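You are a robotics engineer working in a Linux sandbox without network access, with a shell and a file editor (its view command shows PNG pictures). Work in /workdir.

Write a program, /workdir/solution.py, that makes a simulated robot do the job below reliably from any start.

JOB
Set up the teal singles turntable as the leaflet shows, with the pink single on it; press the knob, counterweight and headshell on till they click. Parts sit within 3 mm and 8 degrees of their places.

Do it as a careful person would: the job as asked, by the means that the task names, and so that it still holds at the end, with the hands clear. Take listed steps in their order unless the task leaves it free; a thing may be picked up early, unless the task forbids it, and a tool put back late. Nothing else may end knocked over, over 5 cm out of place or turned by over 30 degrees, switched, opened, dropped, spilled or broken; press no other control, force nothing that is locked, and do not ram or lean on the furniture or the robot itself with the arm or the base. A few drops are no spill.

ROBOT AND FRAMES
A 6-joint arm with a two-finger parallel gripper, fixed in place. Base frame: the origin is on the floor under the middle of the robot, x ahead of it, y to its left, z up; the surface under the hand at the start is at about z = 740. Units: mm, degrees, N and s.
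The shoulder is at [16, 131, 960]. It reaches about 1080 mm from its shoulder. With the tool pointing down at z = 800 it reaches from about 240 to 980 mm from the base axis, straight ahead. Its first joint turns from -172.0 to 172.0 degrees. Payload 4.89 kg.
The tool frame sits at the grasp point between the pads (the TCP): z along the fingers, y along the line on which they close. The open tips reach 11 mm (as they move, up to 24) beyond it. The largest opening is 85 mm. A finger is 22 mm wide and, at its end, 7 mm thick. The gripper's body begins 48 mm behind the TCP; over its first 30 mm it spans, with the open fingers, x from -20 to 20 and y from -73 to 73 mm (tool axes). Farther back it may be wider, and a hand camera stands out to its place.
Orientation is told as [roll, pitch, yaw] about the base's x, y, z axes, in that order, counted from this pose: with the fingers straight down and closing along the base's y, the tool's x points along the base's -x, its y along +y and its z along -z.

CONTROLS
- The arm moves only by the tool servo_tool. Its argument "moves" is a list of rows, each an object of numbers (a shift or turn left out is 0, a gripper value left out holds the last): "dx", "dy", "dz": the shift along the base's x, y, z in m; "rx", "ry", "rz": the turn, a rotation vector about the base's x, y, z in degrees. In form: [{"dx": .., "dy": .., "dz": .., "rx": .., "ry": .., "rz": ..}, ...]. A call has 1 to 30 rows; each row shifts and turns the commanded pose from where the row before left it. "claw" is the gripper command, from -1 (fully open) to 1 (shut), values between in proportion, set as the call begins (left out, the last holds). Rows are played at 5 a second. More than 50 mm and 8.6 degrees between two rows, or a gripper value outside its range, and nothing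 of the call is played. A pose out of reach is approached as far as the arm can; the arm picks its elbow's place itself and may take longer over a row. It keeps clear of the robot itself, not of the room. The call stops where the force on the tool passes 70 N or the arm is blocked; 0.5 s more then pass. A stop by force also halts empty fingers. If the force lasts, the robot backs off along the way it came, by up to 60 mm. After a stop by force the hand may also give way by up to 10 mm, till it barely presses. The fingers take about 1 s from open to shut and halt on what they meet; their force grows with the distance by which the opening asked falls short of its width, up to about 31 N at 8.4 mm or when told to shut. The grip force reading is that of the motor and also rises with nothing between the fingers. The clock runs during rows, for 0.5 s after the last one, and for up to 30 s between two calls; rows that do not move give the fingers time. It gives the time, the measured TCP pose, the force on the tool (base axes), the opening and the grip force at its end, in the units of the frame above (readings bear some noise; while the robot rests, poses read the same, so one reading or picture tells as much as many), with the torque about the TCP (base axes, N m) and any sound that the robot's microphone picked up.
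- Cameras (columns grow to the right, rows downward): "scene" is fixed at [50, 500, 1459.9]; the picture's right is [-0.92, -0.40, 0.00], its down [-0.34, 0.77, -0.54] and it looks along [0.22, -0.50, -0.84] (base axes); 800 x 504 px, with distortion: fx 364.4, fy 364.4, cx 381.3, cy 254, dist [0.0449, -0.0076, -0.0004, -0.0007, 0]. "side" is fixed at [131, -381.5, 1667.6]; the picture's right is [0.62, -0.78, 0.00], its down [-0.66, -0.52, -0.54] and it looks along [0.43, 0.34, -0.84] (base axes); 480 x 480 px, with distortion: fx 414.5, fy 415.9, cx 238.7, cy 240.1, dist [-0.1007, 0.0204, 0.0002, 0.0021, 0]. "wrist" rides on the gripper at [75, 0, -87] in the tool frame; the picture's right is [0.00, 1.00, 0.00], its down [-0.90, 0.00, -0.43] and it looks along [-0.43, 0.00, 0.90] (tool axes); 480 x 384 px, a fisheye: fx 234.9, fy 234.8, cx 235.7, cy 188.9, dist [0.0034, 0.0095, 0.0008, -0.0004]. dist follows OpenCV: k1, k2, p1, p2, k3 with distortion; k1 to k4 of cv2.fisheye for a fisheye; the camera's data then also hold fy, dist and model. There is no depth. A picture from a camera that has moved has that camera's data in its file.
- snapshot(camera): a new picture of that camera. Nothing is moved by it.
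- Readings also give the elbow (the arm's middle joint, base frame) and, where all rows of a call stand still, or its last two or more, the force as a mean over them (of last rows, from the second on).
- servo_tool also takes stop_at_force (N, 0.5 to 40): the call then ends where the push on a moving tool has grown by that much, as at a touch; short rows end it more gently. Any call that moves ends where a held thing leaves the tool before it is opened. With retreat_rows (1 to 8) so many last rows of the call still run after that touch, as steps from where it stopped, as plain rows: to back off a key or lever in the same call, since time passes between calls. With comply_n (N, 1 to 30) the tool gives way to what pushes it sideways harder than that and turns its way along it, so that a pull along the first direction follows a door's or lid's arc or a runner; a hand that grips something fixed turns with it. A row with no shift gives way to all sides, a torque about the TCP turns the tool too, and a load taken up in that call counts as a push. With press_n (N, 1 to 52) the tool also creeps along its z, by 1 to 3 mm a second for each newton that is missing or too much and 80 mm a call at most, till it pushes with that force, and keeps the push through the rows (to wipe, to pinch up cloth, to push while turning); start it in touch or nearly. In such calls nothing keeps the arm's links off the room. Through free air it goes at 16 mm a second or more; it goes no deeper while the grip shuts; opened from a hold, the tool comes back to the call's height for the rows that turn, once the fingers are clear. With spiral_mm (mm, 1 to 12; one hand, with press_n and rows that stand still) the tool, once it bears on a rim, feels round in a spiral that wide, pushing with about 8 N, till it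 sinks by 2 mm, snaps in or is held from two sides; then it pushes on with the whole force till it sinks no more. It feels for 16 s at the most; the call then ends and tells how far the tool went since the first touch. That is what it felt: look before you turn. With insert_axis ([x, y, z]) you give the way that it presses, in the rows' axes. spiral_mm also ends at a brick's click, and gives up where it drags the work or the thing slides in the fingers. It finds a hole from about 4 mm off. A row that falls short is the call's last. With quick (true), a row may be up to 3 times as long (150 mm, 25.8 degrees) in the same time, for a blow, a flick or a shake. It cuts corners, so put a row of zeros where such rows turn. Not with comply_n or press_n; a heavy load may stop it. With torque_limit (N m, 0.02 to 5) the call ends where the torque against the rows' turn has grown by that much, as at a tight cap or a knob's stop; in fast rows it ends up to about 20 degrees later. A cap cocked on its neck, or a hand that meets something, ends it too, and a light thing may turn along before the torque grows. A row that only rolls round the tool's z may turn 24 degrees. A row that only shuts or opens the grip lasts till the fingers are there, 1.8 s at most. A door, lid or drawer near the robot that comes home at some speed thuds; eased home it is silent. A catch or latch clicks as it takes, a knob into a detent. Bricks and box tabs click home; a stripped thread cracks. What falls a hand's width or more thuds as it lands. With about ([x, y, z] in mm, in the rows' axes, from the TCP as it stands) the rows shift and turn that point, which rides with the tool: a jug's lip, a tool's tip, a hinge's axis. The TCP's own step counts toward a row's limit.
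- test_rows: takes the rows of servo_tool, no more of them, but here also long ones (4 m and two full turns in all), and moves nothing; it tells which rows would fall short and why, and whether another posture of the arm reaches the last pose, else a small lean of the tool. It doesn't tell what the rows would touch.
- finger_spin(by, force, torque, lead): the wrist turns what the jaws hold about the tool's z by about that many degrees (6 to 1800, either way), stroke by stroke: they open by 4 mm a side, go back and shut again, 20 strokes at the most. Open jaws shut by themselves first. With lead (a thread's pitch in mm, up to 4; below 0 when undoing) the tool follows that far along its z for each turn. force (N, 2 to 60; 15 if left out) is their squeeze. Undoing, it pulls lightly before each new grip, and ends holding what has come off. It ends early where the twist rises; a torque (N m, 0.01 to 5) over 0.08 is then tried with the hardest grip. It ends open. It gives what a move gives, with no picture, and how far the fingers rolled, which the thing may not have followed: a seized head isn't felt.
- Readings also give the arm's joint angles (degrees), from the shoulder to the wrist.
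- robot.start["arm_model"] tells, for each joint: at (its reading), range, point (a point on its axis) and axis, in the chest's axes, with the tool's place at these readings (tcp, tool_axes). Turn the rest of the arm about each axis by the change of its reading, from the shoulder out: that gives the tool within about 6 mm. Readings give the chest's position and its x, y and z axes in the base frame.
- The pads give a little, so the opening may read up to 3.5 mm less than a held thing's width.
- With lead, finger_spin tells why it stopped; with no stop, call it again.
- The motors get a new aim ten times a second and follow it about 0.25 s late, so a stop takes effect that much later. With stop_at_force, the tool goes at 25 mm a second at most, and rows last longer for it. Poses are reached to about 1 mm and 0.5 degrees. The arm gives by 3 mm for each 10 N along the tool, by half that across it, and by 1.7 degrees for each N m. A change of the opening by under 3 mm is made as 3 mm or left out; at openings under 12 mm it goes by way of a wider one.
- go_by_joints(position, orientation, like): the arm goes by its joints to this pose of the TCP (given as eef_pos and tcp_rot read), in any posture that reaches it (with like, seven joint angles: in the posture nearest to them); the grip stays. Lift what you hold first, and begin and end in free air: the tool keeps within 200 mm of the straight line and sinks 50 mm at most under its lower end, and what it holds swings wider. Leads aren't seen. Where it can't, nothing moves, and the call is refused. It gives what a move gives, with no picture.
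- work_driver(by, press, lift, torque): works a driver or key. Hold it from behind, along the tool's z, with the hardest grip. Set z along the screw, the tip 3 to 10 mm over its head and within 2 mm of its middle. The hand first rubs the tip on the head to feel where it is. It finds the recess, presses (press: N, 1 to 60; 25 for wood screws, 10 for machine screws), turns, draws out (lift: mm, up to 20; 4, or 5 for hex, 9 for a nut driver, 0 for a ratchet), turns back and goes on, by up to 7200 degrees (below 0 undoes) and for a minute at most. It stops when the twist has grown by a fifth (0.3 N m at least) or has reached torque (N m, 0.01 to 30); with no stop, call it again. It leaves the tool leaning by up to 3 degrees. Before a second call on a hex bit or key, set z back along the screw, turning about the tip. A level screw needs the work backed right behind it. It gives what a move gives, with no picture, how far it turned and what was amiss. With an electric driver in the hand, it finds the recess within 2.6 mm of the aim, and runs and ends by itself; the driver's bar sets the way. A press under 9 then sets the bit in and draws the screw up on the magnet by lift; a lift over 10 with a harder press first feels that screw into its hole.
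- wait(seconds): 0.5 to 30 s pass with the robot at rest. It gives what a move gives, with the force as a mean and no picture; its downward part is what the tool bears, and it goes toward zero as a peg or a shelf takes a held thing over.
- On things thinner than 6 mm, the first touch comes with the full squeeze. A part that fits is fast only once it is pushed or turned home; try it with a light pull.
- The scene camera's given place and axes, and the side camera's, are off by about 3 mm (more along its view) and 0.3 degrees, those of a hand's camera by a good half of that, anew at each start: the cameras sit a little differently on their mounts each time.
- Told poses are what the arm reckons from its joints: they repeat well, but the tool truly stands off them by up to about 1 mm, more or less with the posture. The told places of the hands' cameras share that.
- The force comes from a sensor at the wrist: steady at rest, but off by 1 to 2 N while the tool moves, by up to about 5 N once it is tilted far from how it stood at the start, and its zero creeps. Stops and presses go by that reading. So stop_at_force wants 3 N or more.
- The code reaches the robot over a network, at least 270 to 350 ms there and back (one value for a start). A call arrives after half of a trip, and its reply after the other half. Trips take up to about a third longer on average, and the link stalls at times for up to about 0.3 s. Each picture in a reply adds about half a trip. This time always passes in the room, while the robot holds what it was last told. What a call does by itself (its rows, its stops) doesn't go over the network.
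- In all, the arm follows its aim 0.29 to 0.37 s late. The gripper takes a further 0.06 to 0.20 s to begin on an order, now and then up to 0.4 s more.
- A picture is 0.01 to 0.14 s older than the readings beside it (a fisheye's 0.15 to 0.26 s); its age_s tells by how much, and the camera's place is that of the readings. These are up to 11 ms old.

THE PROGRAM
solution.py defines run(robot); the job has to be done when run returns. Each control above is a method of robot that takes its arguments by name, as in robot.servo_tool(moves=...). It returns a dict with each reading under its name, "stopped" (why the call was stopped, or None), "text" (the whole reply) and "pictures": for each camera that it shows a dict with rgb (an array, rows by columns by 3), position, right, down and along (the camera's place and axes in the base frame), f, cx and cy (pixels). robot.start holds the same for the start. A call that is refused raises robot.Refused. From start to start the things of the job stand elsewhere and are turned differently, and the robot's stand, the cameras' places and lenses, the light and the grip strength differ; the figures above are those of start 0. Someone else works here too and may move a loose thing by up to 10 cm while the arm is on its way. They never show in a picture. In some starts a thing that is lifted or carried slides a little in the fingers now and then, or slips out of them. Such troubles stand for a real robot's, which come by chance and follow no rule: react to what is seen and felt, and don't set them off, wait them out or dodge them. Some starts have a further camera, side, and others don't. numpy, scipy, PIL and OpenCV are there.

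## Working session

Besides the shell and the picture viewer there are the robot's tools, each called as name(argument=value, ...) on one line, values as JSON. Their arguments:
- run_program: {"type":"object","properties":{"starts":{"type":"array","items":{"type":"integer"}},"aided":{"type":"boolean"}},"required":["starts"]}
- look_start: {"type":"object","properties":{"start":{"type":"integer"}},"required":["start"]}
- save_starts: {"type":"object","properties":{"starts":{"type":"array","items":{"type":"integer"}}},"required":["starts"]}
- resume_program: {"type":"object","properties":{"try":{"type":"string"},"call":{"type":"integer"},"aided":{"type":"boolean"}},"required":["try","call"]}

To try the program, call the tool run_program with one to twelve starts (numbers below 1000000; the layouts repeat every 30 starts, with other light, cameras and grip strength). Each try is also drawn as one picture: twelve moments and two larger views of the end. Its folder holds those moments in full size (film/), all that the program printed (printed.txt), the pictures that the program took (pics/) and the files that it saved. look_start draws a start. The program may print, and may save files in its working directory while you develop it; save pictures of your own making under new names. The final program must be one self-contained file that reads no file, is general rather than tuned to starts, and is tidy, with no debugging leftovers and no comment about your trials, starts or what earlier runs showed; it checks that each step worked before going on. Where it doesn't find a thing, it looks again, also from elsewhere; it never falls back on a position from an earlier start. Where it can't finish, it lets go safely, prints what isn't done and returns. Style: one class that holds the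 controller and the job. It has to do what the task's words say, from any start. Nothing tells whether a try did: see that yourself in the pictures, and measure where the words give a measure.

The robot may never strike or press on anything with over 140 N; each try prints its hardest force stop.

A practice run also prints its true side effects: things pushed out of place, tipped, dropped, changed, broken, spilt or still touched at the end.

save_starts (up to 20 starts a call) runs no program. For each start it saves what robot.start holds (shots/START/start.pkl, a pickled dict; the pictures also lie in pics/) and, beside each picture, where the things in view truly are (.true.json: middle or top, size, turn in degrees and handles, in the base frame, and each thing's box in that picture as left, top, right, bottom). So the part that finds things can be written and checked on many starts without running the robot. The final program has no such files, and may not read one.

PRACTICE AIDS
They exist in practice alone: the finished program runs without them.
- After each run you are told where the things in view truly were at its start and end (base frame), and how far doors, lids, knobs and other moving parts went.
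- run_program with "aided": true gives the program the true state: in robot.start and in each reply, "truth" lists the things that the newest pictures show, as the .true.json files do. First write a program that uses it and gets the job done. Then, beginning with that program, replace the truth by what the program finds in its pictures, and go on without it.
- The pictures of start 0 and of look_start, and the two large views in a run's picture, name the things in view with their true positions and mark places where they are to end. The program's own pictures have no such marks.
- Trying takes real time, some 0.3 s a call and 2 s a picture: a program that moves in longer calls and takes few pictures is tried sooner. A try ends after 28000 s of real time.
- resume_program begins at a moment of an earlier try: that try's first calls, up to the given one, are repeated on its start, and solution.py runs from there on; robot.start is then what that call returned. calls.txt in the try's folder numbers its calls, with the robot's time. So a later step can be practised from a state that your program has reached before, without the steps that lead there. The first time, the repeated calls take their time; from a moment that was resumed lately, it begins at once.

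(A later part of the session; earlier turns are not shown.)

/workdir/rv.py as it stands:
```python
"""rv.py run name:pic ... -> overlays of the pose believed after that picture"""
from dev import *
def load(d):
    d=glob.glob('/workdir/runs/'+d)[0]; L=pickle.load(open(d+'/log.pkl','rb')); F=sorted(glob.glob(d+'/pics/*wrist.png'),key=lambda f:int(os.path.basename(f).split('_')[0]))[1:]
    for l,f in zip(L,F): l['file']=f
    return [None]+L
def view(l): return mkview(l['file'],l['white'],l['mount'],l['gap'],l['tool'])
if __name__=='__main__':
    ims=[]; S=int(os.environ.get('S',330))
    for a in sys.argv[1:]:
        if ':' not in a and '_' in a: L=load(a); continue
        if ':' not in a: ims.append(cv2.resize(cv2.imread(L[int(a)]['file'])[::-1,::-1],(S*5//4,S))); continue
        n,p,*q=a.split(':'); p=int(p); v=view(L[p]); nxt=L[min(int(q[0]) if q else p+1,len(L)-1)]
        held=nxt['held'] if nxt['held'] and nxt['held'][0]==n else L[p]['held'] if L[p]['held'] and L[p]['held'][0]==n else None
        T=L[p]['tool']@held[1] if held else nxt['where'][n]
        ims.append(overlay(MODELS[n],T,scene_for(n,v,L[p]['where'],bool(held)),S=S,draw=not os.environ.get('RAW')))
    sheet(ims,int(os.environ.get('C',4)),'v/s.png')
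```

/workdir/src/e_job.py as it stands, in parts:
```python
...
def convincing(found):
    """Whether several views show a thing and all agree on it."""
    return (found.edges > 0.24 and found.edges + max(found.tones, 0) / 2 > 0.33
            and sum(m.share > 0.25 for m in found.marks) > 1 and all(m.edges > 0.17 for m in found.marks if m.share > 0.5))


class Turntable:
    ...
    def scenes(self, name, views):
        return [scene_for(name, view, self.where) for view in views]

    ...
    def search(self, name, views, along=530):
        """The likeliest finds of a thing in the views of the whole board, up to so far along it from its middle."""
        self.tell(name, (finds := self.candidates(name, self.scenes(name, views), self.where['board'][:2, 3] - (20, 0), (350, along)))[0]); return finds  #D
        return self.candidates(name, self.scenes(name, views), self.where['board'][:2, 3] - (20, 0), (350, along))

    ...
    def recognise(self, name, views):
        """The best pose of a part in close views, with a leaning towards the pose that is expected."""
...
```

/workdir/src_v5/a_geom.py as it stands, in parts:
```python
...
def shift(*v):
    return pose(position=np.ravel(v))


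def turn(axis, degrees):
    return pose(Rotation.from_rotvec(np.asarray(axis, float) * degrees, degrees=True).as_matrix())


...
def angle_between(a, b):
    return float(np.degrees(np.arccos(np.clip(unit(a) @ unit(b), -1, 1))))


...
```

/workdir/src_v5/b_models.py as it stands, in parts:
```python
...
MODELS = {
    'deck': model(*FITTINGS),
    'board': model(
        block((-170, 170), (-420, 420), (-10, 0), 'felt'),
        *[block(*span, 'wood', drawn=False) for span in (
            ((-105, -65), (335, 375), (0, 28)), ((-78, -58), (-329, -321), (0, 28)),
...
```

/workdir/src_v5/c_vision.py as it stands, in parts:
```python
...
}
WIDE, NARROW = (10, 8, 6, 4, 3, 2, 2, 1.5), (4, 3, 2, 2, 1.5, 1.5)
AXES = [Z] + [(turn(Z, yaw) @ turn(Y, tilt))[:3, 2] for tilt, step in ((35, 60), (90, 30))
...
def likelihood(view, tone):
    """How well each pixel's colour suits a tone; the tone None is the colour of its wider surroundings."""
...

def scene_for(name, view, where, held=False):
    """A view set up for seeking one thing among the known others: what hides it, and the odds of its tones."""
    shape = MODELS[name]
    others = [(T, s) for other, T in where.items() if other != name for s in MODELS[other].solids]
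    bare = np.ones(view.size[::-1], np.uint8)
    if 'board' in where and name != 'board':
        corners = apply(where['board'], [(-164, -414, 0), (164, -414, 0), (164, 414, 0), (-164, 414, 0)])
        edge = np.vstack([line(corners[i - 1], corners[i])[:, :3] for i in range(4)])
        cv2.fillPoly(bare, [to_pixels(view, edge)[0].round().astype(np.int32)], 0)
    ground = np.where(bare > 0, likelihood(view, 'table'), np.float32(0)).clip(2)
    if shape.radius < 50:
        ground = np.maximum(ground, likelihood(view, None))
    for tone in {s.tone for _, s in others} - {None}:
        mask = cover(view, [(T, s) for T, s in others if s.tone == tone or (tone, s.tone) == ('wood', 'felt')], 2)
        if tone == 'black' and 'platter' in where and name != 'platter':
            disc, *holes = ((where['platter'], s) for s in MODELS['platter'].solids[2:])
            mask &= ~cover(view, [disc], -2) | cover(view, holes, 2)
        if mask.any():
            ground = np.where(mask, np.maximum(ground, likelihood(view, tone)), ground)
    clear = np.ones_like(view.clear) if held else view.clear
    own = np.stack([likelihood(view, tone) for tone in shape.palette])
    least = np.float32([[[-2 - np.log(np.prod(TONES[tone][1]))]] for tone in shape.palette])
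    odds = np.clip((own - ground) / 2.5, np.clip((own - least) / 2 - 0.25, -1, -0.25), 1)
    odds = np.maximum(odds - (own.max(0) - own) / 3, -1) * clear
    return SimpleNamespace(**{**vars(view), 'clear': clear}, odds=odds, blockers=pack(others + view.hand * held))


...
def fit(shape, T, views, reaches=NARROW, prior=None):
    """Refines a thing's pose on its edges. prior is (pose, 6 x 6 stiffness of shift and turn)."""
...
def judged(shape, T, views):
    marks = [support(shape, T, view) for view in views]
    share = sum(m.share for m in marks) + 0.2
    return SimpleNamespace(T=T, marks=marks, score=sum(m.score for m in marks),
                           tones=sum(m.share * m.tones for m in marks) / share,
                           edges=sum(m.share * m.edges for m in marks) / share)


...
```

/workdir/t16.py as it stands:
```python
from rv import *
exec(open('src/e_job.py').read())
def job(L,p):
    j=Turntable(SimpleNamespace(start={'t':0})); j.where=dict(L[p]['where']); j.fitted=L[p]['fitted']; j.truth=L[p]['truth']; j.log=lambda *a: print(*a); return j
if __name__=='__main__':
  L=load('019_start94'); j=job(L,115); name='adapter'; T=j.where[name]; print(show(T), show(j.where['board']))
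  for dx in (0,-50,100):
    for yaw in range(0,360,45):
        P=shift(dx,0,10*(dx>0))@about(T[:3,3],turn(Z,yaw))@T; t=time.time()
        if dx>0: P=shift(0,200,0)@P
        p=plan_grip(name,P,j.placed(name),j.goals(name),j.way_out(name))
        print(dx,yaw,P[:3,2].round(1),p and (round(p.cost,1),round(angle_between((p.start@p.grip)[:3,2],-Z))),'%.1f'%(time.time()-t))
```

run_program(starts=[0,2,6,8,9,12,15,18,24,231,203,210], aided=true)

```text
start 0: the program ran to its end; ended at 368 s after 155 calls; force stops 0; side effects: none; picture: runs/031_start0/film.png
truly, at the start (base frame, mm): singles turntable middle [718.0, 38.0, 794.0], turned -5.0 degrees; spindle hub middle [625.0, 405.0, 782.0], turned -90.0 degrees; drive wheel middle [618.0, 463.0, 755.0], turned -141.0 degrees; small platter middle [770.0, 335.0, 758.0], turned -82.0 degrees; centre adapter middle [572.0, 212.0, 756.0], turned -32.0 degrees; pink vinyl single middle [772.0, -250.0, 796.0], turned -90.0 degrees; short tonearm middle [609.0, -393.0, 752.0], turned 98.0 degrees; red headshell middle [580.0, -254.0, 758.0], turned -10.0 degrees; tonearm counterweight middle [582.0, -155.0, 763.0], turned 0.0 degrees; cream speed knob middle [511.0, -304.0, 748.0], turned -46.0 degrees
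truly, at the end (base frame, mm): singles turntable middle [718.0, 38.0, 794.0], turned -5.0 degrees; spindle hub middle [625.0, 405.0, 782.0], turned -90.0 degrees; drive wheel middle [618.0, 463.0, 755.0], turned -141.0 degrees; small platter middle [770.0, 335.0, 758.0], turned -82.0 degrees; centre adapter middle [572.0, 212.0, 756.0], turned -32.0 degrees; pink vinyl single middle [772.0, -250.0, 796.0], turned -90.0 degrees; short tonearm middle [609.0, -393.0, 752.0], turned 98.0 degrees; red headshell middle [580.0, -254.0, 758.0], turned -10.0 degrees; tonearm counterweight middle [490.0, -57.0, 749.0], turned 157.0 degrees; cream speed knob middle [511.0, -304.0, 748.0], turned -46.0 degrees; beige felt board middle [710.0, 50.0, 770.0], turned -90.0 degrees

start 2: the program ran to its end; ended at 375 s after 156 calls; force stops 0; side effects: none; picture: runs/031_start2/film.png
truly, at the start (base frame, mm): singles turntable middle [840.0, 50.0, 794.0], turned -90.0 degrees; spindle hub middle [775.0, 405.0, 782.0], turned -90.0 degrees; drive wheel middle [719.0, 322.0, 755.0], turned -175.0 degrees; small platter middle [920.0, 335.0, 758.0], turned -82.0 degrees; centre adapter middle [747.0, 246.0, 756.0], turned -112.0 degrees; pink vinyl single middle [922.0, -250.0, 796.0], turned -90.0 degrees; short tonearm middle [730.0, -393.0, 759.0], turned 15.0 degrees; red headshell middle [730.0, -254.0, 758.0], turned -10.0 degrees; tonearm counterweight middle [732.0, -155.0, 763.0], turned 0.0 degrees; cream speed knob middle [677.0, -185.0, 748.0], turned 140.0 degrees
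truly, at the end (base frame, mm): singles turntable middle [840.0, 50.0, 794.0], turned -90.0 degrees; spindle hub middle [775.0, 405.0, 782.0], turned -90.0 degrees; drive wheel middle [719.0, 322.0, 755.0], turned -175.0 degrees; small platter middle [920.0, 335.0, 758.0], turned -82.0 degrees; centre adapter middle [747.0, 246.0, 756.0], turned -112.0 degrees; pink vinyl single middle [922.0, -250.0, 796.0], turned -90.0 degrees; short tonearm middle [730.0, -393.0, 759.0], turned 15.0 degrees; red headshell middle [730.0, -254.0, 758.0], turned -10.0 degrees; tonearm counterweight middle [674.0, -440.0, 749.0], turned -51.0 degrees; cream speed knob middle [677.0, -185.0, 748.0], turned 140.0 degrees

start 6: the program ran to its end; ended at 157 s after 65 calls; force stops 0; side effects: none; picture: runs/031_start6/film.png
truly, at the start (base frame, mm): singles turntable middle [740.0, 52.0, 794.0], turned -90.0 degrees; spindle hub middle [684.0, 452.0, 771.0], turned -78.0 degrees; drive wheel middle [613.0, 431.0, 755.0], turned 47.0 degrees; small platter middle [819.0, 337.0, 758.0], turned -82.0 degrees; centre adapter middle [617.0, 244.0, 756.0], turned 36.0 degrees; pink vinyl single middle [822.0, -248.0, 796.0], turned -90.0 degrees; short tonearm middle [676.0, -201.0, 771.0], turned 5.0 degrees; red headshell middle [630.0, -252.0, 758.0], turned -10.0 degrees; tonearm counterweight middle [632.0, -153.0, 763.0], turned 0.0 degrees; cream speed knob middle [659.0, -360.0, 758.0], turned -55.0 degrees
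truly, at the end (base frame, mm): singles turntable middle [740.0, 52.0, 794.0], turned -90.0 degrees; spindle hub middle [684.0, 452.0, 771.0], turned -78.0 degrees; drive wheel middle [613.0, 431.0, 755.0], turned 47.0 degrees; small platter middle [819.0, 337.0, 758.0], turned -82.0 degrees; centre adapter middle [617.0, 244.0, 756.0], turned 36.0 degrees; pink vinyl single middle [822.0, -248.0, 796.0], turned -90.0 degrees; short tonearm middle [676.0, -201.0, 771.0], turned 5.0 degrees; red headshell middle [630.0, -252.0, 758.0], turned -10.0 degrees; tonearm counterweight middle [465.0, -305.0, 753.0], turned -120.0 degrees; cream speed knob middle [659.0, -360.0, 758.0], turned -55.0 degrees

start 8: the program ran to its end; ended at 362 s after 151 calls; force stops 0; side effects: none; picture: runs/031_start8/film.png
truly, at the start (base frame, mm): singles turntable middle [713.0, 132.0, 794.0], turned 89.0 degrees; spindle hub middle [624.0, 524.0, 768.0], turned -133.0 degrees; drive wheel middle [571.0, 422.0, 755.0], turned 48.0 degrees; small platter middle [770.0, 382.0, 758.0], turned -82.0 degrees; centre adapter middle [550.0, 160.0, 756.0], turned -171.0 degrees; pink vinyl single middle [770.0, -203.0, 796.0], turned -90.0 degrees; short tonearm middle [644.0, -352.0, 749.0], turned 1.0 degrees; red headshell middle [577.0, -206.0, 758.0], turned -10.0 degrees; tonearm counterweight middle [580.0, -107.0, 763.0], turned 0.0 degrees; cream speed knob middle [624.0, -141.0, 758.0], turned -48.0 degrees
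truly, at the end (base frame, mm): singles turntable middle [713.0, 132.0, 794.0], turned 89.0 degrees; spindle hub middle [624.0, 524.0, 768.0], turned -133.0 degrees; drive wheel middle [571.0, 422.0, 755.0], turned 48.0 degrees; small platter middle [770.0, 382.0, 758.0], turned -82.0 degrees; centre adapter middle [550.0, 160.0, 756.0], turned -171.0 degrees; pink vinyl single middle [770.0, -203.0, 796.0], turned -90.0 degrees; short tonearm middle [644.0, -352.0, 749.0], turned 1.0 degrees; red headshell middle [577.0, -206.0, 758.0], turned -10.0 degrees; tonearm counterweight middle [476.0, -11.0, 749.0], turned -146.0 degrees; cream speed knob middle [624.0, -141.0, 758.0], turned -48.0 degrees; beige felt board middle [709.0, 97.0, 770.0], turned -90.0 degrees

start 9: the program ran to its end; ended at 225 s after 98 calls; force stops 0; side effects: none; picture: runs/031_start9/film.png
truly, at the start (base frame, mm): singles turntable middle [740.0, -50.0, 794.0], turned -90.0 degrees; spindle hub middle [675.0, 305.0, 782.0], turned -90.0 degrees; drive wheel middle [641.0, 358.0, 755.0], turned -179.0 degrees; small platter middle [820.0, 235.0, 758.0], turned -82.0 degrees; centre adapter middle [583.0, 160.0, 754.0], turned 126.0 degrees; pink vinyl single middle [822.0, -350.0, 796.0], turned -90.0 degrees; short tonearm middle [692.0, -337.0, 770.0], turned 0.0 degrees; red headshell middle [630.0, -354.0, 758.0], turned -10.0 degrees; tonearm counterweight middle [632.0, -255.0, 763.0], turned 0.0 degrees; cream speed knob middle [709.0, -493.0, 748.0], turned 42.0 degrees
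truly, at the end (base frame, mm): singles turntable middle [740.0, -50.0, 794.0], turned -90.0 degrees; spindle hub middle [675.0, 305.0, 782.0], turned -90.0 degrees; drive wheel middle [641.0, 358.0, 755.0], turned -179.0 degrees; small platter middle [820.0, 235.0, 758.0], turned -82.0 degrees; centre adapter middle [583.0, 160.0, 754.0], turned 126.0 degrees; pink vinyl single middle [822.0, -350.0, 796.0], turned -90.0 degrees; short tonearm middle [692.0, -337.0, 770.0], turned 0.0 degrees; red headshell middle [630.0, -354.0, 758.0], turned -10.0 degrees; tonearm counterweight middle [623.0, -515.0, 753.0], turned -150.0 degrees; cream speed knob middle [709.0, -493.0, 748.0], turned 42.0 degrees

start 12: the program ran to its end; ended at 156 s after 60 calls; force stops 0; side effects: none; picture: runs/031_start12/film.png
truly, at the start (base frame, mm): singles turntable middle [640.0, 50.0, 794.0], turned -90.0 degrees; spindle hub middle [589.0, 457.0, 778.0], turned -5.0 degrees; drive wheel middle [486.0, 364.0, 753.0], turned 67.0 degrees; small platter middle [720.0, 335.0, 758.0], turned -82.0 degrees; centre adapter middle [586.0, 341.0, 756.0], turned 126.0 degrees; pink vinyl single middle [722.0, -250.0, 796.0], turned -90.0 degrees; short tonearm middle [594.0, -167.0, 762.0], turned -177.0 degrees; red headshell middle [530.0, -254.0, 758.0], turned -10.0 degrees; tonearm counterweight middle [532.0, -155.0, 763.0], turned 0.0 degrees; cream speed knob middle [565.0, -333.0, 758.0], turned 59.0 degrees; beige felt board middle [660.0, 50.0, 770.0], turned -90.0 degrees
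truly, at the end (base frame, mm): singles turntable middle [640.0, 50.0, 794.0], turned -90.0 degrees; spindle hub middle [589.0, 457.0, 778.0], turned -5.0 degrees; drive wheel middle [486.0, 364.0, 753.0], turned 67.0 degrees; small platter middle [720.0, 335.0, 758.0], turned -82.0 degrees; centre adapter middle [586.0, 341.0, 756.0], turned 126.0 degrees; pink vinyl single middle [722.0, -250.0, 796.0], turned -90.0 degrees; short tonearm middle [594.0, -167.0, 762.0], turned -177.0 degrees; red headshell middle [530.0, -254.0, 758.0], turned -10.0 degrees; tonearm counterweight middle [294.0, 177.0, 753.0], turned 144.0 degrees; cream speed knob middle [565.0, -333.0, 758.0], turned 59.0 degrees; beige felt board middle [660.0, 50.0, 770.0], turned -90.0 degrees

start 15: the program ran to its end; ended at 385 s after 164 calls; force stops 0; side effects: none; picture: runs/031_start15/film.png
truly, at the start (base frame, mm): singles turntable middle [840.0, 50.0, 794.0], turned -90.0 degrees; spindle hub middle [777.0, 505.0, 761.0], turned -102.0 degrees; drive wheel middle [630.0, 354.0, 745.0], turned -92.0 degrees; small platter middle [920.0, 335.0, 758.0], turned -82.0 degrees; centre adapter middle [733.0, 238.0, 756.0], turned -107.0 degrees; pink vinyl single middle [922.0, -250.0, 796.0], turned -90.0 degrees; short tonearm middle [772.0, -386.0, 749.0], turned -7.0 degrees; red headshell middle [730.0, -254.0, 758.0], turned -10.0 degrees; tonearm counterweight middle [732.0, -155.0, 763.0], turned 0.0 degrees; cream speed knob middle [674.0, -363.0, 748.0], turned 116.0 degrees
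truly, at the end (base frame, mm): singles turntable middle [840.0, 50.0, 794.0], turned -90.0 degrees; spindle hub middle [777.0, 505.0, 761.0], turned -102.0 degrees; drive wheel middle [630.0, 354.0, 745.0], turned -92.0 degrees; small platter middle [920.0, 335.0, 758.0], turned -82.0 degrees; centre adapter middle [733.0, 238.0, 756.0], turned -107.0 degrees; pink vinyl single middle [922.0, -250.0, 796.0], turned -90.0 degrees; short tonearm middle [772.0, -386.0, 749.0], turned -7.0 degrees; red headshell middle [730.0, -254.0, 758.0], turned -10.0 degrees; tonearm counterweight middle [596.0, 218.0, 749.0], turned 48.0 degrees; cream speed knob middle [674.0, -363.0, 748.0], turned 116.0 degrees; beige felt board middle [860.0, 50.0, 770.0], turned -90.0 degrees

start 18: the program ran to its end; ended at 385 s after 161 calls; force stops 0; side effects: none; picture: runs/031_start18/film.png
truly, at the start (base frame, mm): singles turntable middle [830.0, -69.0, 794.0], turned 174.0 degrees; spindle hub middle [739.0, 301.0, 771.0], turned -71.0 degrees; drive wheel middle [632.0, 176.0, 751.0], turned -112.0 degrees; small platter middle [870.0, 185.0, 758.0], turned -82.0 degrees; centre adapter middle [635.0, 57.0, 755.0], turned 129.0 degrees; pink vinyl single middle [872.0, -400.0, 796.0], turned -90.0 degrees; short tonearm middle [642.0, -581.0, 752.0], turned -65.0 degrees; red headshell middle [680.0, -404.0, 758.0], turned -10.0 degrees; tonearm counterweight middle [682.0, -305.0, 763.0], turned 0.0 degrees; cream speed knob middle [745.0, -538.0, 748.0], turned -16.0 degrees
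truly, at the end (base frame, mm): singles turntable middle [830.0, -69.0, 794.0], turned 174.0 degrees; spindle hub middle [739.0, 301.0, 771.0], turned -71.0 degrees; drive wheel middle [632.0, 176.0, 751.0], turned -112.0 degrees; small platter middle [870.0, 185.0, 758.0], turned -82.0 degrees; centre adapter middle [635.0, 57.0, 755.0], turned 129.0 degrees; pink vinyl single middle [872.0, -400.0, 796.0], turned -90.0 degrees; short tonearm middle [642.0, -581.0, 752.0], turned -65.0 degrees; red headshell middle [680.0, -404.0, 758.0], turned -10.0 degrees; tonearm counterweight middle [571.0, -461.0, 749.0], turned -53.0 degrees; cream speed knob middle [745.0, -538.0, 748.0], turned -16.0 degrees; beige felt board middle [810.0, -100.0, 770.0], turned -90.0 degrees

start 24: the program ran to its end; ended at 387 s after 162 calls; force stops 0; side effects: none; picture: runs/031_start24/film.png
truly, at the start (base frame, mm): singles turntable middle [795.0, -53.0, 794.0], turned -2.0 degrees; spindle hub middle [725.0, 355.0, 782.0], turned -90.0 degrees; drive wheel middle [714.0, 426.0, 752.0], turned -8.0 degrees; small platter middle [870.0, 285.0, 758.0], turned -82.0 degrees; centre adapter middle [662.0, 119.0, 756.0], turned -173.0 degrees; pink vinyl single middle [872.0, -300.0, 796.0], turned -90.0 degrees; short tonearm middle [775.0, -441.0, 752.0], turned 101.0 degrees; red headshell middle [680.0, -304.0, 758.0], turned -10.0 degrees; tonearm counterweight middle [682.0, -205.0, 763.0], turned 0.0 degrees; cream speed knob middle [616.0, -277.0, 751.0], turned -89.0 degrees
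truly, at the end (base frame, mm): singles turntable middle [795.0, -53.0, 794.0], turned -2.0 degrees; spindle hub middle [725.0, 355.0, 782.0], turned -90.0 degrees; drive wheel middle [714.0, 426.0, 752.0], turned -8.0 degrees; small platter middle [870.0, 285.0, 758.0], turned -82.0 degrees; centre adapter middle [662.0, 119.0, 756.0], turned -173.0 degrees; pink vinyl single middle [872.0, -300.0, 796.0], turned -90.0 degrees; short tonearm middle [775.0, -441.0, 752.0], turned 101.0 degrees; red headshell middle [680.0, -304.0, 758.0], turned -10.0 degrees; tonearm counterweight middle [622.0, 305.0, 749.0], turned 113.0 degrees; cream speed knob middle [616.0, -277.0, 751.0], turned -89.0 degrees; beige felt board middle [810.0, 0.0, 770.0], turned -90.0 degrees

start 231: the program ran to its end; ended at 178 s after 67 calls; force stops 0; side effects: none; picture: runs/031_start231/film.png
truly, at the start (base frame, mm): singles turntable middle [740.0, 100.0, 794.0], turned -90.0 degrees; spindle hub middle [676.0, 543.0, 761.0], turned 125.0 degrees; drive wheel middle [586.0, 387.0, 753.0], turned -111.0 degrees; small platter middle [820.0, 385.0, 758.0], turned -82.0 degrees; centre adapter middle [586.0, 304.0, 755.0], turned 117.0 degrees; pink vinyl single middle [822.0, -200.0, 796.0], turned -90.0 degrees; short tonearm middle [594.0, -135.0, 762.0], turned 0.0 degrees; red headshell middle [630.0, -204.0, 758.0], turned -10.0 degrees; tonearm counterweight middle [632.0, -105.0, 763.0], turned 0.0 degrees; cream speed knob middle [580.0, -230.0, 753.0], turned 61.0 degrees
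truly, at the end (base frame, mm): singles turntable middle [740.0, 100.0, 794.0], turned -90.0 degrees; spindle hub middle [676.0, 543.0, 761.0], turned 125.0 degrees; drive wheel middle [586.0, 387.0, 753.0], turned -111.0 degrees; small platter middle [820.0, 385.0, 758.0], turned -82.0 degrees; centre adapter middle [586.0, 304.0, 755.0], turned 117.0 degrees; pink vinyl single middle [822.0, -200.0, 796.0], turned -90.0 degrees; short tonearm middle [594.0, -135.0, 762.0], turned 0.0 degrees; red headshell middle [630.0, -204.0, 758.0], turned -10.0 degrees; tonearm counterweight middle [574.0, -3.0, 753.0], turned 128.0 degrees; cream speed knob middle [580.0, -230.0, 753.0], turned 61.0 degrees; beige felt board middle [760.0, 100.0, 770.0], turned -90.0 degrees; brown felt board middle [820.0, -70.0, 504.0], turned -90.0 degrees

start 203: the program ran to its end; ended at 386 s after 161 calls; force stops 0; side effects: none; picture: runs/031_start203/film.png
truly, at the start (base frame, mm): singles turntable middle [735.0, -56.0, 794.0], turned -89.0 degrees; spindle hub middle [631.0, 404.0, 778.0], turned 47.0 degrees; drive wheel middle [542.0, 376.0, 755.0], turned -15.0 degrees; small platter middle [770.0, 285.0, 758.0], turned -82.0 degrees; centre adapter middle [561.0, 212.0, 756.0], turned -142.0 degrees; pink vinyl single middle [772.0, -300.0, 796.0], turned -90.0 degrees; short tonearm middle [506.0, -446.0, 752.0], turned -99.0 degrees; red headshell middle [580.0, -304.0, 758.0], turned -10.0 degrees; tonearm counterweight middle [582.0, -205.0, 763.0], turned 0.0 degrees; cream speed knob middle [521.0, -377.0, 748.0], turned -108.0 degrees
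truly, at the end (base frame, mm): singles turntable middle [735.0, -56.0, 794.0], turned -89.0 degrees; spindle hub middle [631.0, 404.0, 778.0], turned 47.0 degrees; drive wheel middle [542.0, 376.0, 755.0], turned -15.0 degrees; small platter middle [770.0, 285.0, 758.0], turned -82.0 degrees; centre adapter middle [561.0, 212.0, 756.0], turned -142.0 degrees; pink vinyl single middle [772.0, -300.0, 796.0], turned -90.0 degrees; short tonearm middle [506.0, -446.0, 752.0], turned -99.0 degrees; red headshell middle [580.0, -304.0, 758.0], turned -10.0 degrees; tonearm counterweight middle [447.0, 59.0, 749.0], turned 11.0 degrees; cream speed knob middle [521.0, -377.0, 748.0], turned -108.0 degrees; beige felt board middle [710.0, 0.0, 770.0], turned -90.0 degrees

start 210: the program ran to its end; ended at 105 s after 37 calls; force stops 0; side effects: none; picture: runs/031_start210/film.png
truly, at the start (base frame, mm): singles turntable middle [718.0, 38.0, 794.0], turned -5.0 degrees; spindle hub middle [625.0, 405.0, 782.0], turned -90.0 degrees; drive wheel middle [618.0, 463.0, 755.0], turned -141.0 degrees; small platter middle [770.0, 335.0, 758.0], turned -82.0 degrees; centre adapter middle [572.0, 212.0, 756.0], turned -32.0 degrees; pink vinyl single middle [772.0, -250.0, 796.0], turned -90.0 degrees; short tonearm middle [609.0, -393.0, 752.0], turned 98.0 degrees; red headshell middle [580.0, -254.0, 758.0], turned -10.0 degrees; tonearm counterweight middle [582.0, -155.0, 763.0], turned 0.0 degrees; cream speed knob middle [511.0, -304.0, 748.0], turned -46.0 degrees
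truly, at the end (base frame, mm): singles turntable middle [718.0, 38.0, 794.0], turned -5.0 degrees; spindle hub middle [625.0, 405.0, 782.0], turned -90.0 degrees; drive wheel middle [618.0, 463.0, 755.0], turned -141.0 degrees; small platter middle [770.0, 335.0, 758.0], turned -82.0 degrees; centre adapter middle [572.0, 212.0, 756.0], turned -32.0 degrees; pink vinyl single middle [772.0, -250.0, 796.0], turned -90.0 degrees; short tonearm middle [609.0, -393.0, 752.0], turned 98.0 degrees; red headshell middle [580.0, -254.0, 758.0], turned -10.0 degrees; tonearm counterweight middle [543.0, -142.0, 763.0], turned 42.0 degrees; cream speed knob middle [511.0, -304.0, 748.0], turned -46.0 degrees; beige felt board middle [710.0, 50.0, 770.0], turned -90.0 degrees
```

```bash
cd /workdir && cp final_026.py solution.py; grep -H "placed\|!!" runs/031*/log.txt | cut -c10-140; grep -h "'name'" runs/031_start0/log.txt
```

```text
start0/log.txt:144 placed [ 501.6 -151.3  752.8] [1. 0. 0.] [502.0, -149.0, 753.0] 90
start0/log.txt:218 placed [ 771.2 -400.3  753. ] [ 0. -1.  0.] [772.0, -402.0, 753.0] 90
start0/log.txt:294 placed [524.2 267.6 753.2] [-0.87 -0.5   0.  ] [526.0, 266.0, 753.0] 90
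start0/log.txt:367 placed [489.9 -57.  749.8] [ 0.01 -0.    1.  ] [490.0, -57.0, 749.0] 0
start12/log.txt:152 placed [355.6  96.2 752.3] [-0.87  0.5  -0.01] [294.0, 177.0, 753.0] 90
start12/log.txt:156 !! the arm fell short
start15/log.txt:161 placed [ 592.7 -169.8  752.8] [-0.86  0.5   0.  ] [595.0, -166.0, 753.0] 90
start15/log.txt:243 placed [887.9 540.  753.3] [ 0.5  -0.87 -0.  ] [888.0, 540.0, 753.0] 90
start15/log.txt:313 placed [673.8 120.5 752.8] [-0.5  -0.87 -0.  ] [674.0, 120.0, 753.0] 90
start15/log.txt:385 placed [596.4 218.5 747.3] [-0. -0.  1.] [596.0, 218.0, 749.0] 0
start18/log.txt:146 placed [503.3 -53.3 753.1] [1. 0. 0.] [503.0, -56.0, 753.0] 90
start18/log.txt:222 placed [703.5 364.5 753.5] [ 0.5  -0.87 -0.  ] [707.0, 366.0, 753.0] 90
start18/log.txt:294 placed [622.6 273.3 753.6] [-0.87  0.5  -0.  ] [625.0, 278.0, 753.0] 90
start18/log.txt:384 placed [ 571.1 -460.8  748.5] [ 0. -0.  1.] [571.0, -461.0, 749.0] 0
start2/log.txt:154 placed [578.7 239.1 752.9] [-0.  1.  0.] [577.0, 240.0, 753.0] 90
start2/log.txt:222 placed [887.4 536.7 752.5] [-0.86 -0.5  -0.  ] [888.0, 537.0, 753.0] 90
start2/log.txt:290 placed [669.5 431.6 753.7] [ 0.86 -0.5   0.  ] [669.0, 430.0, 753.0] 90
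start2/log.txt:374 placed [ 672.9 -440.   749.2] [-0.  0.  1.] [674.0, -440.0, 749.0] 0
start203/log.txt:166 placed [505.1 -57.  753.1] [-1.  0. -0.] [506.0, -59.0, 753.0] 90
start203/log.txt:242 placed [ 780.6 -440.9  753.1] [-0.87 -0.5   0.  ] [781.0, -442.0, 753.0] 90
start203/log.txt:311 placed [521.6 -99.5 753.5] [-0.5   0.87 -0.  ] [524.0, -99.0, 753.0] 90
start203/log.txt:385 placed [446.9  59.4 749.9] [-0.  0.  1.] [447.0, 59.0, 749.0] 0
start210/log.txt:105 !! the weight slipped out of the fingers
start231/log.txt:160 placed [494.8  96.8 753.5] [-0. -1.  0.] [493.0, 97.0, 753.0] 90
start231/log.txt:178 !! the weight slipped out of the fingers
start24/log.txt:175 placed [592.6 107.4 753.1] [-0. -1.  0.] [592.0, 109.0, 753.0] 90
start24/log.txt:248 placed [655.5 452.1 752.7] [-0.  1. -0.] [655.0, 453.0, 753.0] 90
start24/log.txt:318 placed [624.5 349.9 752.8] [ 0.87 -0.5   0.  ] [626.0, 350.0, 753.0] 90
start24/log.txt:386 placed [622.4 304.8 747.9] [0. 0. 1.] [622.0, 305.0, 749.0] 0
start6/log.txt:146 placed [ 466.3 -301.9  753.5] [ 0.87 -0.5   0.  ] [465.0, -305.0, 753.0] 90
start6/log.txt:157 !! the weight has moved
start8/log.txt:139 placed [438.8 -99.8 753.1] [-0.87 -0.5   0.  ] [438.0, -97.0, 753.0] 90
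start8/log.txt:216 placed [ 802.  -348.4  753.3] [ 0.86  0.5  -0.  ] [802.0, -350.0, 753.0] 90
start8/log.txt:282 placed [ 521.9 -286.5  752.9] [1. 0. 0.] [522.0, -284.0, 753.0] 90
start8/log.txt:362 placed [475.2 -11.3 750.3] [0.01 0.   1.  ] [476.0, -11.0, 749.0] 0
start9/log.txt:140 placed [ 430.3 -183.2  753.7] [ 0.5  -0.87  0.  ] [432.0, -182.0, 753.0] 90
start9/log.txt:211 placed [ 627.5 -511.8  753.1] [-0.5   0.87 -0.  ] [623.0, -515.0, 753.0] 90
start9/log.txt:225 !! the weight has moved
81 {'name': 'tonearm counterweight', 'centre': [582.0, -155.0, 763.0], 'size': [26.0, 26.0, 18.0], 'yaw': 0.0, 'tilt': 90, 'foot_top_z': [750.0, 776.0]}
```

```bash
cd /workdir && cat > t26.py <<'E'
from t16 import *
from multiprocessing import Pool
def cases():
    out=[]
    for d in sorted(glob.glob('runs/031_*')):
        for a,b,c,t,T in pickle.load(open(d+'/marks.pkl','rb')):
            if c-b>=2:
                P=shift(t['centre'])@turn(Z,t['yaw']+90)@turn(Y,t['tilt'])
                out.append((d[5:],list(range(a+1,b+1)),list(range(b+1,c+1)),P))
    P=shift(532,-225,753)@turn(Z,120)@turn(Y,90)
    out+=[('030_start231',w,[88,89,90],P) for w in ([97,98,99,100,101],[130,131,132,133,134])]
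    out+=[('024_start113',[],[12,13,14],shift(487,-331,753)@load('024_start113')[15]['where']['weight']*0+load('024_start113')[15]['where']['weight'])]
    return out
def err(T,P):
    a=angle_between(T[:3,2],P[:3,2]); return np.linalg.norm((T-P)[:3,3]),min(a,180-a)
def one(k):
    d,w,c,P=C[k]; L=load(d); j=job(L,c[0]); j.log=lambda *a: None; j.fitted=j.fitted or []; s=f'{k:2} {d[4:]:9}'; shape=MODELS['weight']; ok=[True,True]
    if w and 'c' not in MODE:
        finds=j.search('weight',[view(L[p]) for p in w]); e=[err(f.T,P)[0] for f in finds]; r=int(np.argmin(e))
        s+=f' wide rank {r if e[r]<25 else "-"} e{e[r]:4.0f} s{finds[r].score:5.2f} other {max(f.score for f in finds if f is not finds[r]) if len(finds)>1 else 0:5.2f}'; ok[0]=e[r]<25 and r==0
    if 'w' not in MODE:
        rng=np.random.default_rng(k); V=[view(L[p]) for p in c]; sc=j.scenes('weight',V)
        g=judged(shape,fit(shape,P,sc),sc)
        j.where['weight']=shift(*rng.normal(size=2)*12,0)@P@turn(X,40)
        f=j.recognise('weight',V); e=err(f.T,P); ok[1]=convincing(f) and e[0]<2 and e[1]<7
        s+=f' | true s{g.score:5.2f} t{g.tones:5.2f} e{g.edges:.2f} | close {e[0]:5.1f} {e[1]:3.0f} s{f.score:5.2f} t{f.tones:5.2f} e{f.edges:.2f} {"conv" if convincing(f) else "----"} {"" if ok[1] else "BAD"}'
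    return s,ok
if __name__=='__main__':
    MODE=sys.argv[1] if len(sys.argv)>1 else ''; C=cases(); ks=[int(a) for a in sys.argv[2:]] or range(len(C))
    with Pool(2) as p: R=p.map(one,ks)
    for s,ok in R: print(s)
    print(np.sum([ok for _,ok in R],0),len(R))
E
time python t26.py
```

```text
 0 start0    wide rank 0 e   1 s 0.80 other  0.27 | true s 1.17 t 0.24 e0.34 | close   0.6   1 s 1.16 t 0.23 e0.34 conv 
 1 start0    wide rank - e 260 s 0.08 other  0.11 | true s 0.55 t 0.05 e0.29 | close 151.9  90 s 0.38 t-0.14 e0.37 ---- BAD
 2 start0    wide rank 0 e   3 s 0.89 other  0.13 | true s 0.78 t 0.21 e0.29 | close   0.9   1 s 0.75 t 0.21 e0.28 conv 
 3 start0    wide rank 0 e   2 s 0.83 other  0.14 | true s 0.38 t-0.01 e0.28 | close 157.7  64 s-0.00 t 0.32 e0.09 ---- BAD
 4 start12   wide rank - e 585 s-0.94 other  0.00 | true s 0.24 t-0.13 e0.29 | close 134.8  66 s 0.30 t 0.66 e0.16 ---- BAD
 5 start15   wide rank - e 487 s-0.46 other  0.00 | true s 0.86 t-0.00 e0.34 | close 139.6  48 s 0.67 t 0.34 e0.42 ---- BAD
 6 start15   wide rank - e 615 s 2.37 other  0.00 | true s 0.68 t 0.07 e0.32 | close   1.1   0 s 0.66 t 0.07 e0.31 conv 
 7 start15   wide rank 0 e   0 s 0.88 other  0.00 | true s 1.39 t 0.02 e0.42 | close   0.1   0 s 1.43 t 0.02 e0.43 conv 
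 8 start15   wide rank 0 e   7 s-0.01 other  0.00 | true s 0.77 t 0.02 e0.33 | close  99.4  40 s-0.27 t-0.21 e0.03 ---- BAD
 9 start18   wide rank 0 e   1 s 0.47 other -0.01 | true s 0.94 t 0.19 e0.32 | close 140.7  30 s 0.82 t 0.49 e0.29 ---- BAD
10 start18   wide rank 0 e   1 s 0.88 other  0.26 | true s 1.68 t 0.44 e0.37 | close   0.3   1 s 1.68 t 0.44 e0.37 conv 
11 start18   wide rank 0 e   0 s 0.91 other -0.18 | true s 1.20 t 0.28 e0.33 | close   0.6   0 s 1.20 t 0.28 e0.33 conv 
12 start18   wide rank - e 632 s-0.26 other  0.00 | true s 0.98 t 0.15 e0.33 | close   0.3   0 s 1.00 t 0.15 e0.33 conv 
13 start2    wide rank 0 e   2 s 0.84 other  1.32 | true s 1.15 t 0.27 e0.33 | close   0.6   1 s 1.13 t 0.27 e0.33 conv 
14 start2    wide rank 1 e   2 s 0.78 other  0.88 | true s 0.67 t-0.01 e0.32 | close  92.2  68 s-0.75 t-0.17 e0.03 ---- BAD
15 start2    wide rank - e 490 s 0.04 other  0.83 | true s 1.00 t 0.10 e0.34 | close   0.5   0 s 1.01 t 0.09 e0.35 conv 
16 start2    wide rank - e 582 s 1.25 other  0.18 | true s 0.60 t-0.02 e0.31 | close 128.2  23 s 0.37 t 0.03 e0.26 ---- BAD
17 start203  wide rank - e 484 s-0.69 other  0.00 | true s 0.99 t-0.13 e0.39 | close 129.4  75 s-0.12 t-0.05 e0.14 ---- BAD
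18 start203  wide rank - e 862 s-1.11 other  0.00 | true s 0.75 t-0.02 e0.34 | close 103.5  77 s-0.37 t-0.34 e0.05 ---- BAD
19 start203  wide rank 0 e   0 s 1.11 other  0.00 | true s 1.28 t 0.09 e0.39 | close 147.8  10 s-0.06 t 0.17 e0.13 ---- BAD
20 start203  wide rank 0 e   1 s 1.10 other  0.00 | true s 0.94 t-0.08 e0.38 | close 151.3  52 s 0.13 t 0.33 e0.17 ---- BAD
21 start231  wide rank - e 491 s-0.71 other  0.00 | true s 0.42 t-0.15 e0.31 | close 128.4  80 s-0.33 t-0.17 e0.05 ---- BAD
22 start24   wide rank 0 e   1 s 1.07 other  0.00 | true s 1.72 t 0.57 e0.35 | close   0.9   1 s 1.71 t 0.57 e0.34 conv 
23 start24   wide rank 0 e   2 s 0.92 other -0.67 | true s 0.86 t 0.16 e0.31 | close   1.1   0 s 0.83 t 0.16 e0.31 conv 
24 start24   wide rank 0 e   5 s 0.23 other  0.00 | true s 1.26 t 0.30 e0.34 | close   1.4   1 s 1.28 t 0.29 e0.34 conv 
25 start24   wide rank 0 e   1 s 1.42 other  0.10 | true s 1.71 t 0.29 e0.41 | close   0.8   0 s 1.66 t 0.29 e0.40 conv 
26 start6    wide rank 0 e   1 s-0.00 other -0.41 | true s 0.31 t-0.04 e0.27 | close 163.0  81 s 0.18 t 0.38 e0.18 ---- BAD
27 start8    wide rank 0 e   4 s 0.13 other  0.00 | true s 1.25 t-0.02 e0.41 | close 132.8  73 s-0.03 t 0.16 e0.15 ---- BAD
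28 start8    wide rank - e 612 s-0.69 other  0.00 | true s 1.01 t 0.04 e0.36 | close 142.4  39 s 0.20 t 0.28 e0.23 ---- BAD
29 start8    wide rank - e 180 s-0.67 other  0.00 | true s 1.60 t 0.04 e0.45 | close   1.3   0 s 1.56 t 0.04 e0.45 conv 
30 start8    wide rank 0 e   1 s 1.99 other  0.00 | true s 0.92 t-0.08 e0.38 | close 125.5  53 s-0.09 t 0.02 e0.13 ---- BAD
31 start9    wide rank - e 543 s 1.15 other  0.46 | true s 1.01 t 0.19 e0.33 | close   0.4   0 s 1.06 t 0.19 e0.33 conv 
32 start9    wide rank - e 236 s 1.16 other  0.94 | true s 0.74 t 0.01 e0.33 | close 129.3  87 s-0.21 t 0.05 e0.10 ---- BAD
33 start231  wide rank - e 423 s 2.69 other  1.77 | true s 0.18 t-0.13 e0.27 | close 136.9  49 s-0.19 t 0.03 e0.11 ---- BAD
34 start231  wide rank - e 404 s 0.58 other  0.00 | true s 0.18 t-0.13 e0.27 | close 136.7  20 s 0.01 t 0.11 e0.21 ---- BAD
35 start113  | true s 0.63 t-0.05 e0.33 | close  94.0  73 s 0.03 t-0.24 e0.23 ---- BAD
[19 15] 36
real	1m40.247s
user	3m0.205s
sys	0m3.652s
```

```bash
cd /workdir && python - <<'E'
p='src/c_vision.py'; s=open(p).read()
s=s.replace('''def scene_for(name, view, where, held=False):''','''def dimples(view):
    """How much darker each pixel is than a bright surface that encloses it."""
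    lightness = view.colour[..., 0]
    small = cv2.resize(lightness, None, fx=0.25, fy=0.25, interpolation=cv2.INTER_AREA)
    filled = cv2.morphologyEx(small, cv2.MORPH_CLOSE, cv2.getStructuringElement(cv2.MORPH_ELLIPSE, (21, 21)))
    return np.minimum(cv2.resize(filled, lightness.shape[::-1]), view.around[..., 0]) - lightness


def scene_for(name, view, where, held=False):''')
s=s.replace('''        ground = np.maximum(ground, likelihood(view, None))
''','''        ground = np.maximum(ground, likelihood(view, None))
    if name == 'weight':  # it is as grey as the table, and shows there only as a dark patch
        ground = ground - bare * np.clip(PA * (dimples(view) - PB), 0, 5)
''')
s=s.replace("WIDE, NARROW =","PA, PB = eval(__import__('os').environ.get('PP','25,0.08'))\nWIDE, NARROW =")
open(p,'w').write(s)
E
time python t26.py
```

```text
 0 start0    wide rank 0 e   1 s 1.47 other  0.48 | true s 1.64 t 0.56 e0.34 | close   5.9  90 s 0.30 t 0.69 e0.10 ---- BAD
 1 start0    wide rank 0 e  13 s 1.03 other  0.21 | true s 1.08 t 0.41 e0.29 | close   1.3   1 s 1.07 t 0.41 e0.29 conv 
 2 start0    wide rank 0 e   3 s 1.44 other  0.83 | true s 1.05 t 0.40 e0.29 | close   0.9   1 s 1.03 t 0.40 e0.28 conv 
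 3 start0    wide rank 0 e   2 s 2.49 other  0.53 | true s 1.21 t 0.51 e0.28 | close   6.6  10 s 0.04 t 0.60 e0.08 ---- BAD
 4 start12   wide rank - e 100 s 0.09 other  1.39 | true s 0.80 t 0.58 e0.29 | close   5.0  90 s 0.33 t 0.66 e0.13 ---- BAD
 5 start15   wide rank 0 e   1 s 1.08 other  0.94 | true s 1.80 t 0.65 e0.34 | close   5.3  86 s 0.56 t 0.72 e0.13 ---- BAD
 6 start15   wide rank 0 e   7 s 0.80 other  0.42 | true s 1.39 t 0.57 e0.32 | close   1.1   0 s 1.36 t 0.57 e0.32 conv 
 7 start15   wide rank 1 e   0 s 1.71 other  1.72 | true s 1.62 t 0.17 e0.42 | close 145.4  75 s 0.71 t 0.33 e0.31 ---- BAD
 8 start15   wide rank 0 e   8 s 1.03 other  0.85 | true s 1.58 t 0.53 e0.33 | close   5.5   8 s 0.44 t 0.73 e0.11 ---- BAD
 9 start18   wide rank 0 e   6 s 1.31 other  0.40 | true s 1.70 t 0.71 e0.32 | close   0.7   1 s 1.69 t 0.71 e0.31 conv 
10 start18   wide rank 0 e   1 s 1.52 other  0.76 | true s 2.26 t 0.84 e0.37 | close   0.3   1 s 2.25 t 0.83 e0.37 conv 
11 start18   wide rank 0 e   1 s 1.48 other  1.14 | true s 1.62 t 0.56 e0.33 | close   3.3  85 s 0.61 t 0.69 e0.15 ---- BAD
12 start18   wide rank 0 e   2 s 1.72 other  0.81 | true s 1.77 t 0.65 e0.33 | close   0.3   0 s 1.77 t 0.65 e0.33 conv 
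13 start2    wide rank 0 e   2 s 1.83 other  0.48 | true s 1.94 t 0.80 e0.33 | close   0.6   1 s 1.93 t 0.80 e0.33 conv 
14 start2    wide rank 0 e   3 s 1.56 other  0.51 | true s 1.92 t 0.78 e0.32 | close   0.6   1 s 1.86 t 0.78 e0.31 conv 
15 start2    wide rank 0 e   2 s 1.47 other  1.46 | true s 1.71 t 0.58 e0.34 | close   0.5   0 s 1.73 t 0.58 e0.35 conv 
16 start2    wide rank 0 e   1 s 1.34 other  0.52 | true s 1.54 t 0.57 e0.31 | close   7.4   7 s 0.28 t 0.66 e0.11 ---- BAD
17 start203  wide rank 0 e   0 s 1.68 other  0.14 | true s 1.91 t 0.50 e0.39 | close   0.8   0 s 1.92 t 0.50 e0.39 conv 
18 start203  wide rank 2 e  21 s 0.81 other  0.12 | true s 1.58 t 0.52 e0.34 | close   0.8   1 s 1.57 t 0.51 e0.34 conv 
19 start203  wide rank 0 e   0 s 2.23 other  0.16 | true s 1.92 t 0.51 e0.39 | close   0.7   0 s 1.98 t 0.51 e0.40 conv 
20 start203  wide rank 0 e   1 s 2.67 other  0.09 | true s 2.21 t 0.72 e0.38 | close   1.1   0 s 2.23 t 0.72 e0.38 conv 
21 start231  wide rank 1 e   1 s 1.29 other  1.39 | true s 1.28 t 0.42 e0.31 | close   1.5  89 s 0.23 t 0.41 e0.16 ---- BAD
22 start24   wide rank 0 e   1 s 2.17 other  1.51 | true s 1.93 t 0.70 e0.35 | close   0.9   1 s 1.92 t 0.71 e0.34 conv 
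23 start24   wide rank 0 e   1 s 1.74 other  1.08 | true s 1.75 t 0.75 e0.31 | close   1.1   0 s 1.72 t 0.74 e0.31 conv 
24 start24   wide rank 0 e   1 s 1.53 other  1.06 | true s 1.64 t 0.55 e0.34 | close   4.1  87 s 0.44 t 0.66 e0.13 ---- BAD
25 start24   wide rank 0 e   1 s 2.29 other  0.87 | true s 2.09 t 0.54 e0.41 | close   0.8   0 s 2.06 t 0.54 e0.40 conv 
26 start6    wide rank 1 e   5 s 1.22 other  1.18 | true s 1.35 t 0.67 e0.27 | close   0.7   0 s 1.35 t 0.65 e0.27 conv 
27 start8    wide rank 0 e   1 s 1.74 other  0.54 | true s 2.43 t 0.76 e0.41 | close   0.5   1 s 2.46 t 0.77 e0.42 conv 
28 start8    wide rank 2 e  15 s 0.53 other  0.60 | true s 1.50 t 0.37 e0.36 | close 129.2  75 s 0.77 t 0.33 e0.37 conv BAD
29 start8    wide rank 0 e   1 s 1.87 other  1.31 | true s 2.14 t 0.41 e0.45 | close   4.7   5 s 0.23 t 0.51 e0.13 ---- BAD
30 start8    wide rank 0 e   1 s 3.85 other  1.54 | true s 2.06 t 0.64 e0.38 | close   0.7   0 s 2.04 t 0.64 e0.37 conv 
31 start9    wide rank 0 e   7 s 0.22 other -0.18 | true s 1.82 t 0.72 e0.33 | close   7.2   5 s 0.76 t 0.73 e0.17 ---- BAD
32 start9    wide rank 0 e   7 s 1.27 other  1.02 | true s 1.69 t 0.64 e0.33 | close   7.8   1 s 0.40 t 0.61 e0.14 ---- BAD
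33 start231  wide rank 0 e   2 s 1.28 other  0.69 | true s 1.04 t 0.44 e0.27 | close   8.1  88 s 0.41 t 0.64 e0.13 ---- BAD
34 start231  wide rank 0 e   4 s 1.22 other  0.83 | true s 1.04 t 0.44 e0.27 | close   8.7  90 s 0.37 t 0.66 e0.12 ---- BAD
35 start113  | true s 1.78 t 0.72 e0.33 | close   0.0   0 s 1.81 t 0.73 e0.34 conv 
[30 20] 36
real	2m12.813s
user	3m53.575s
sys	0m3.536s
```

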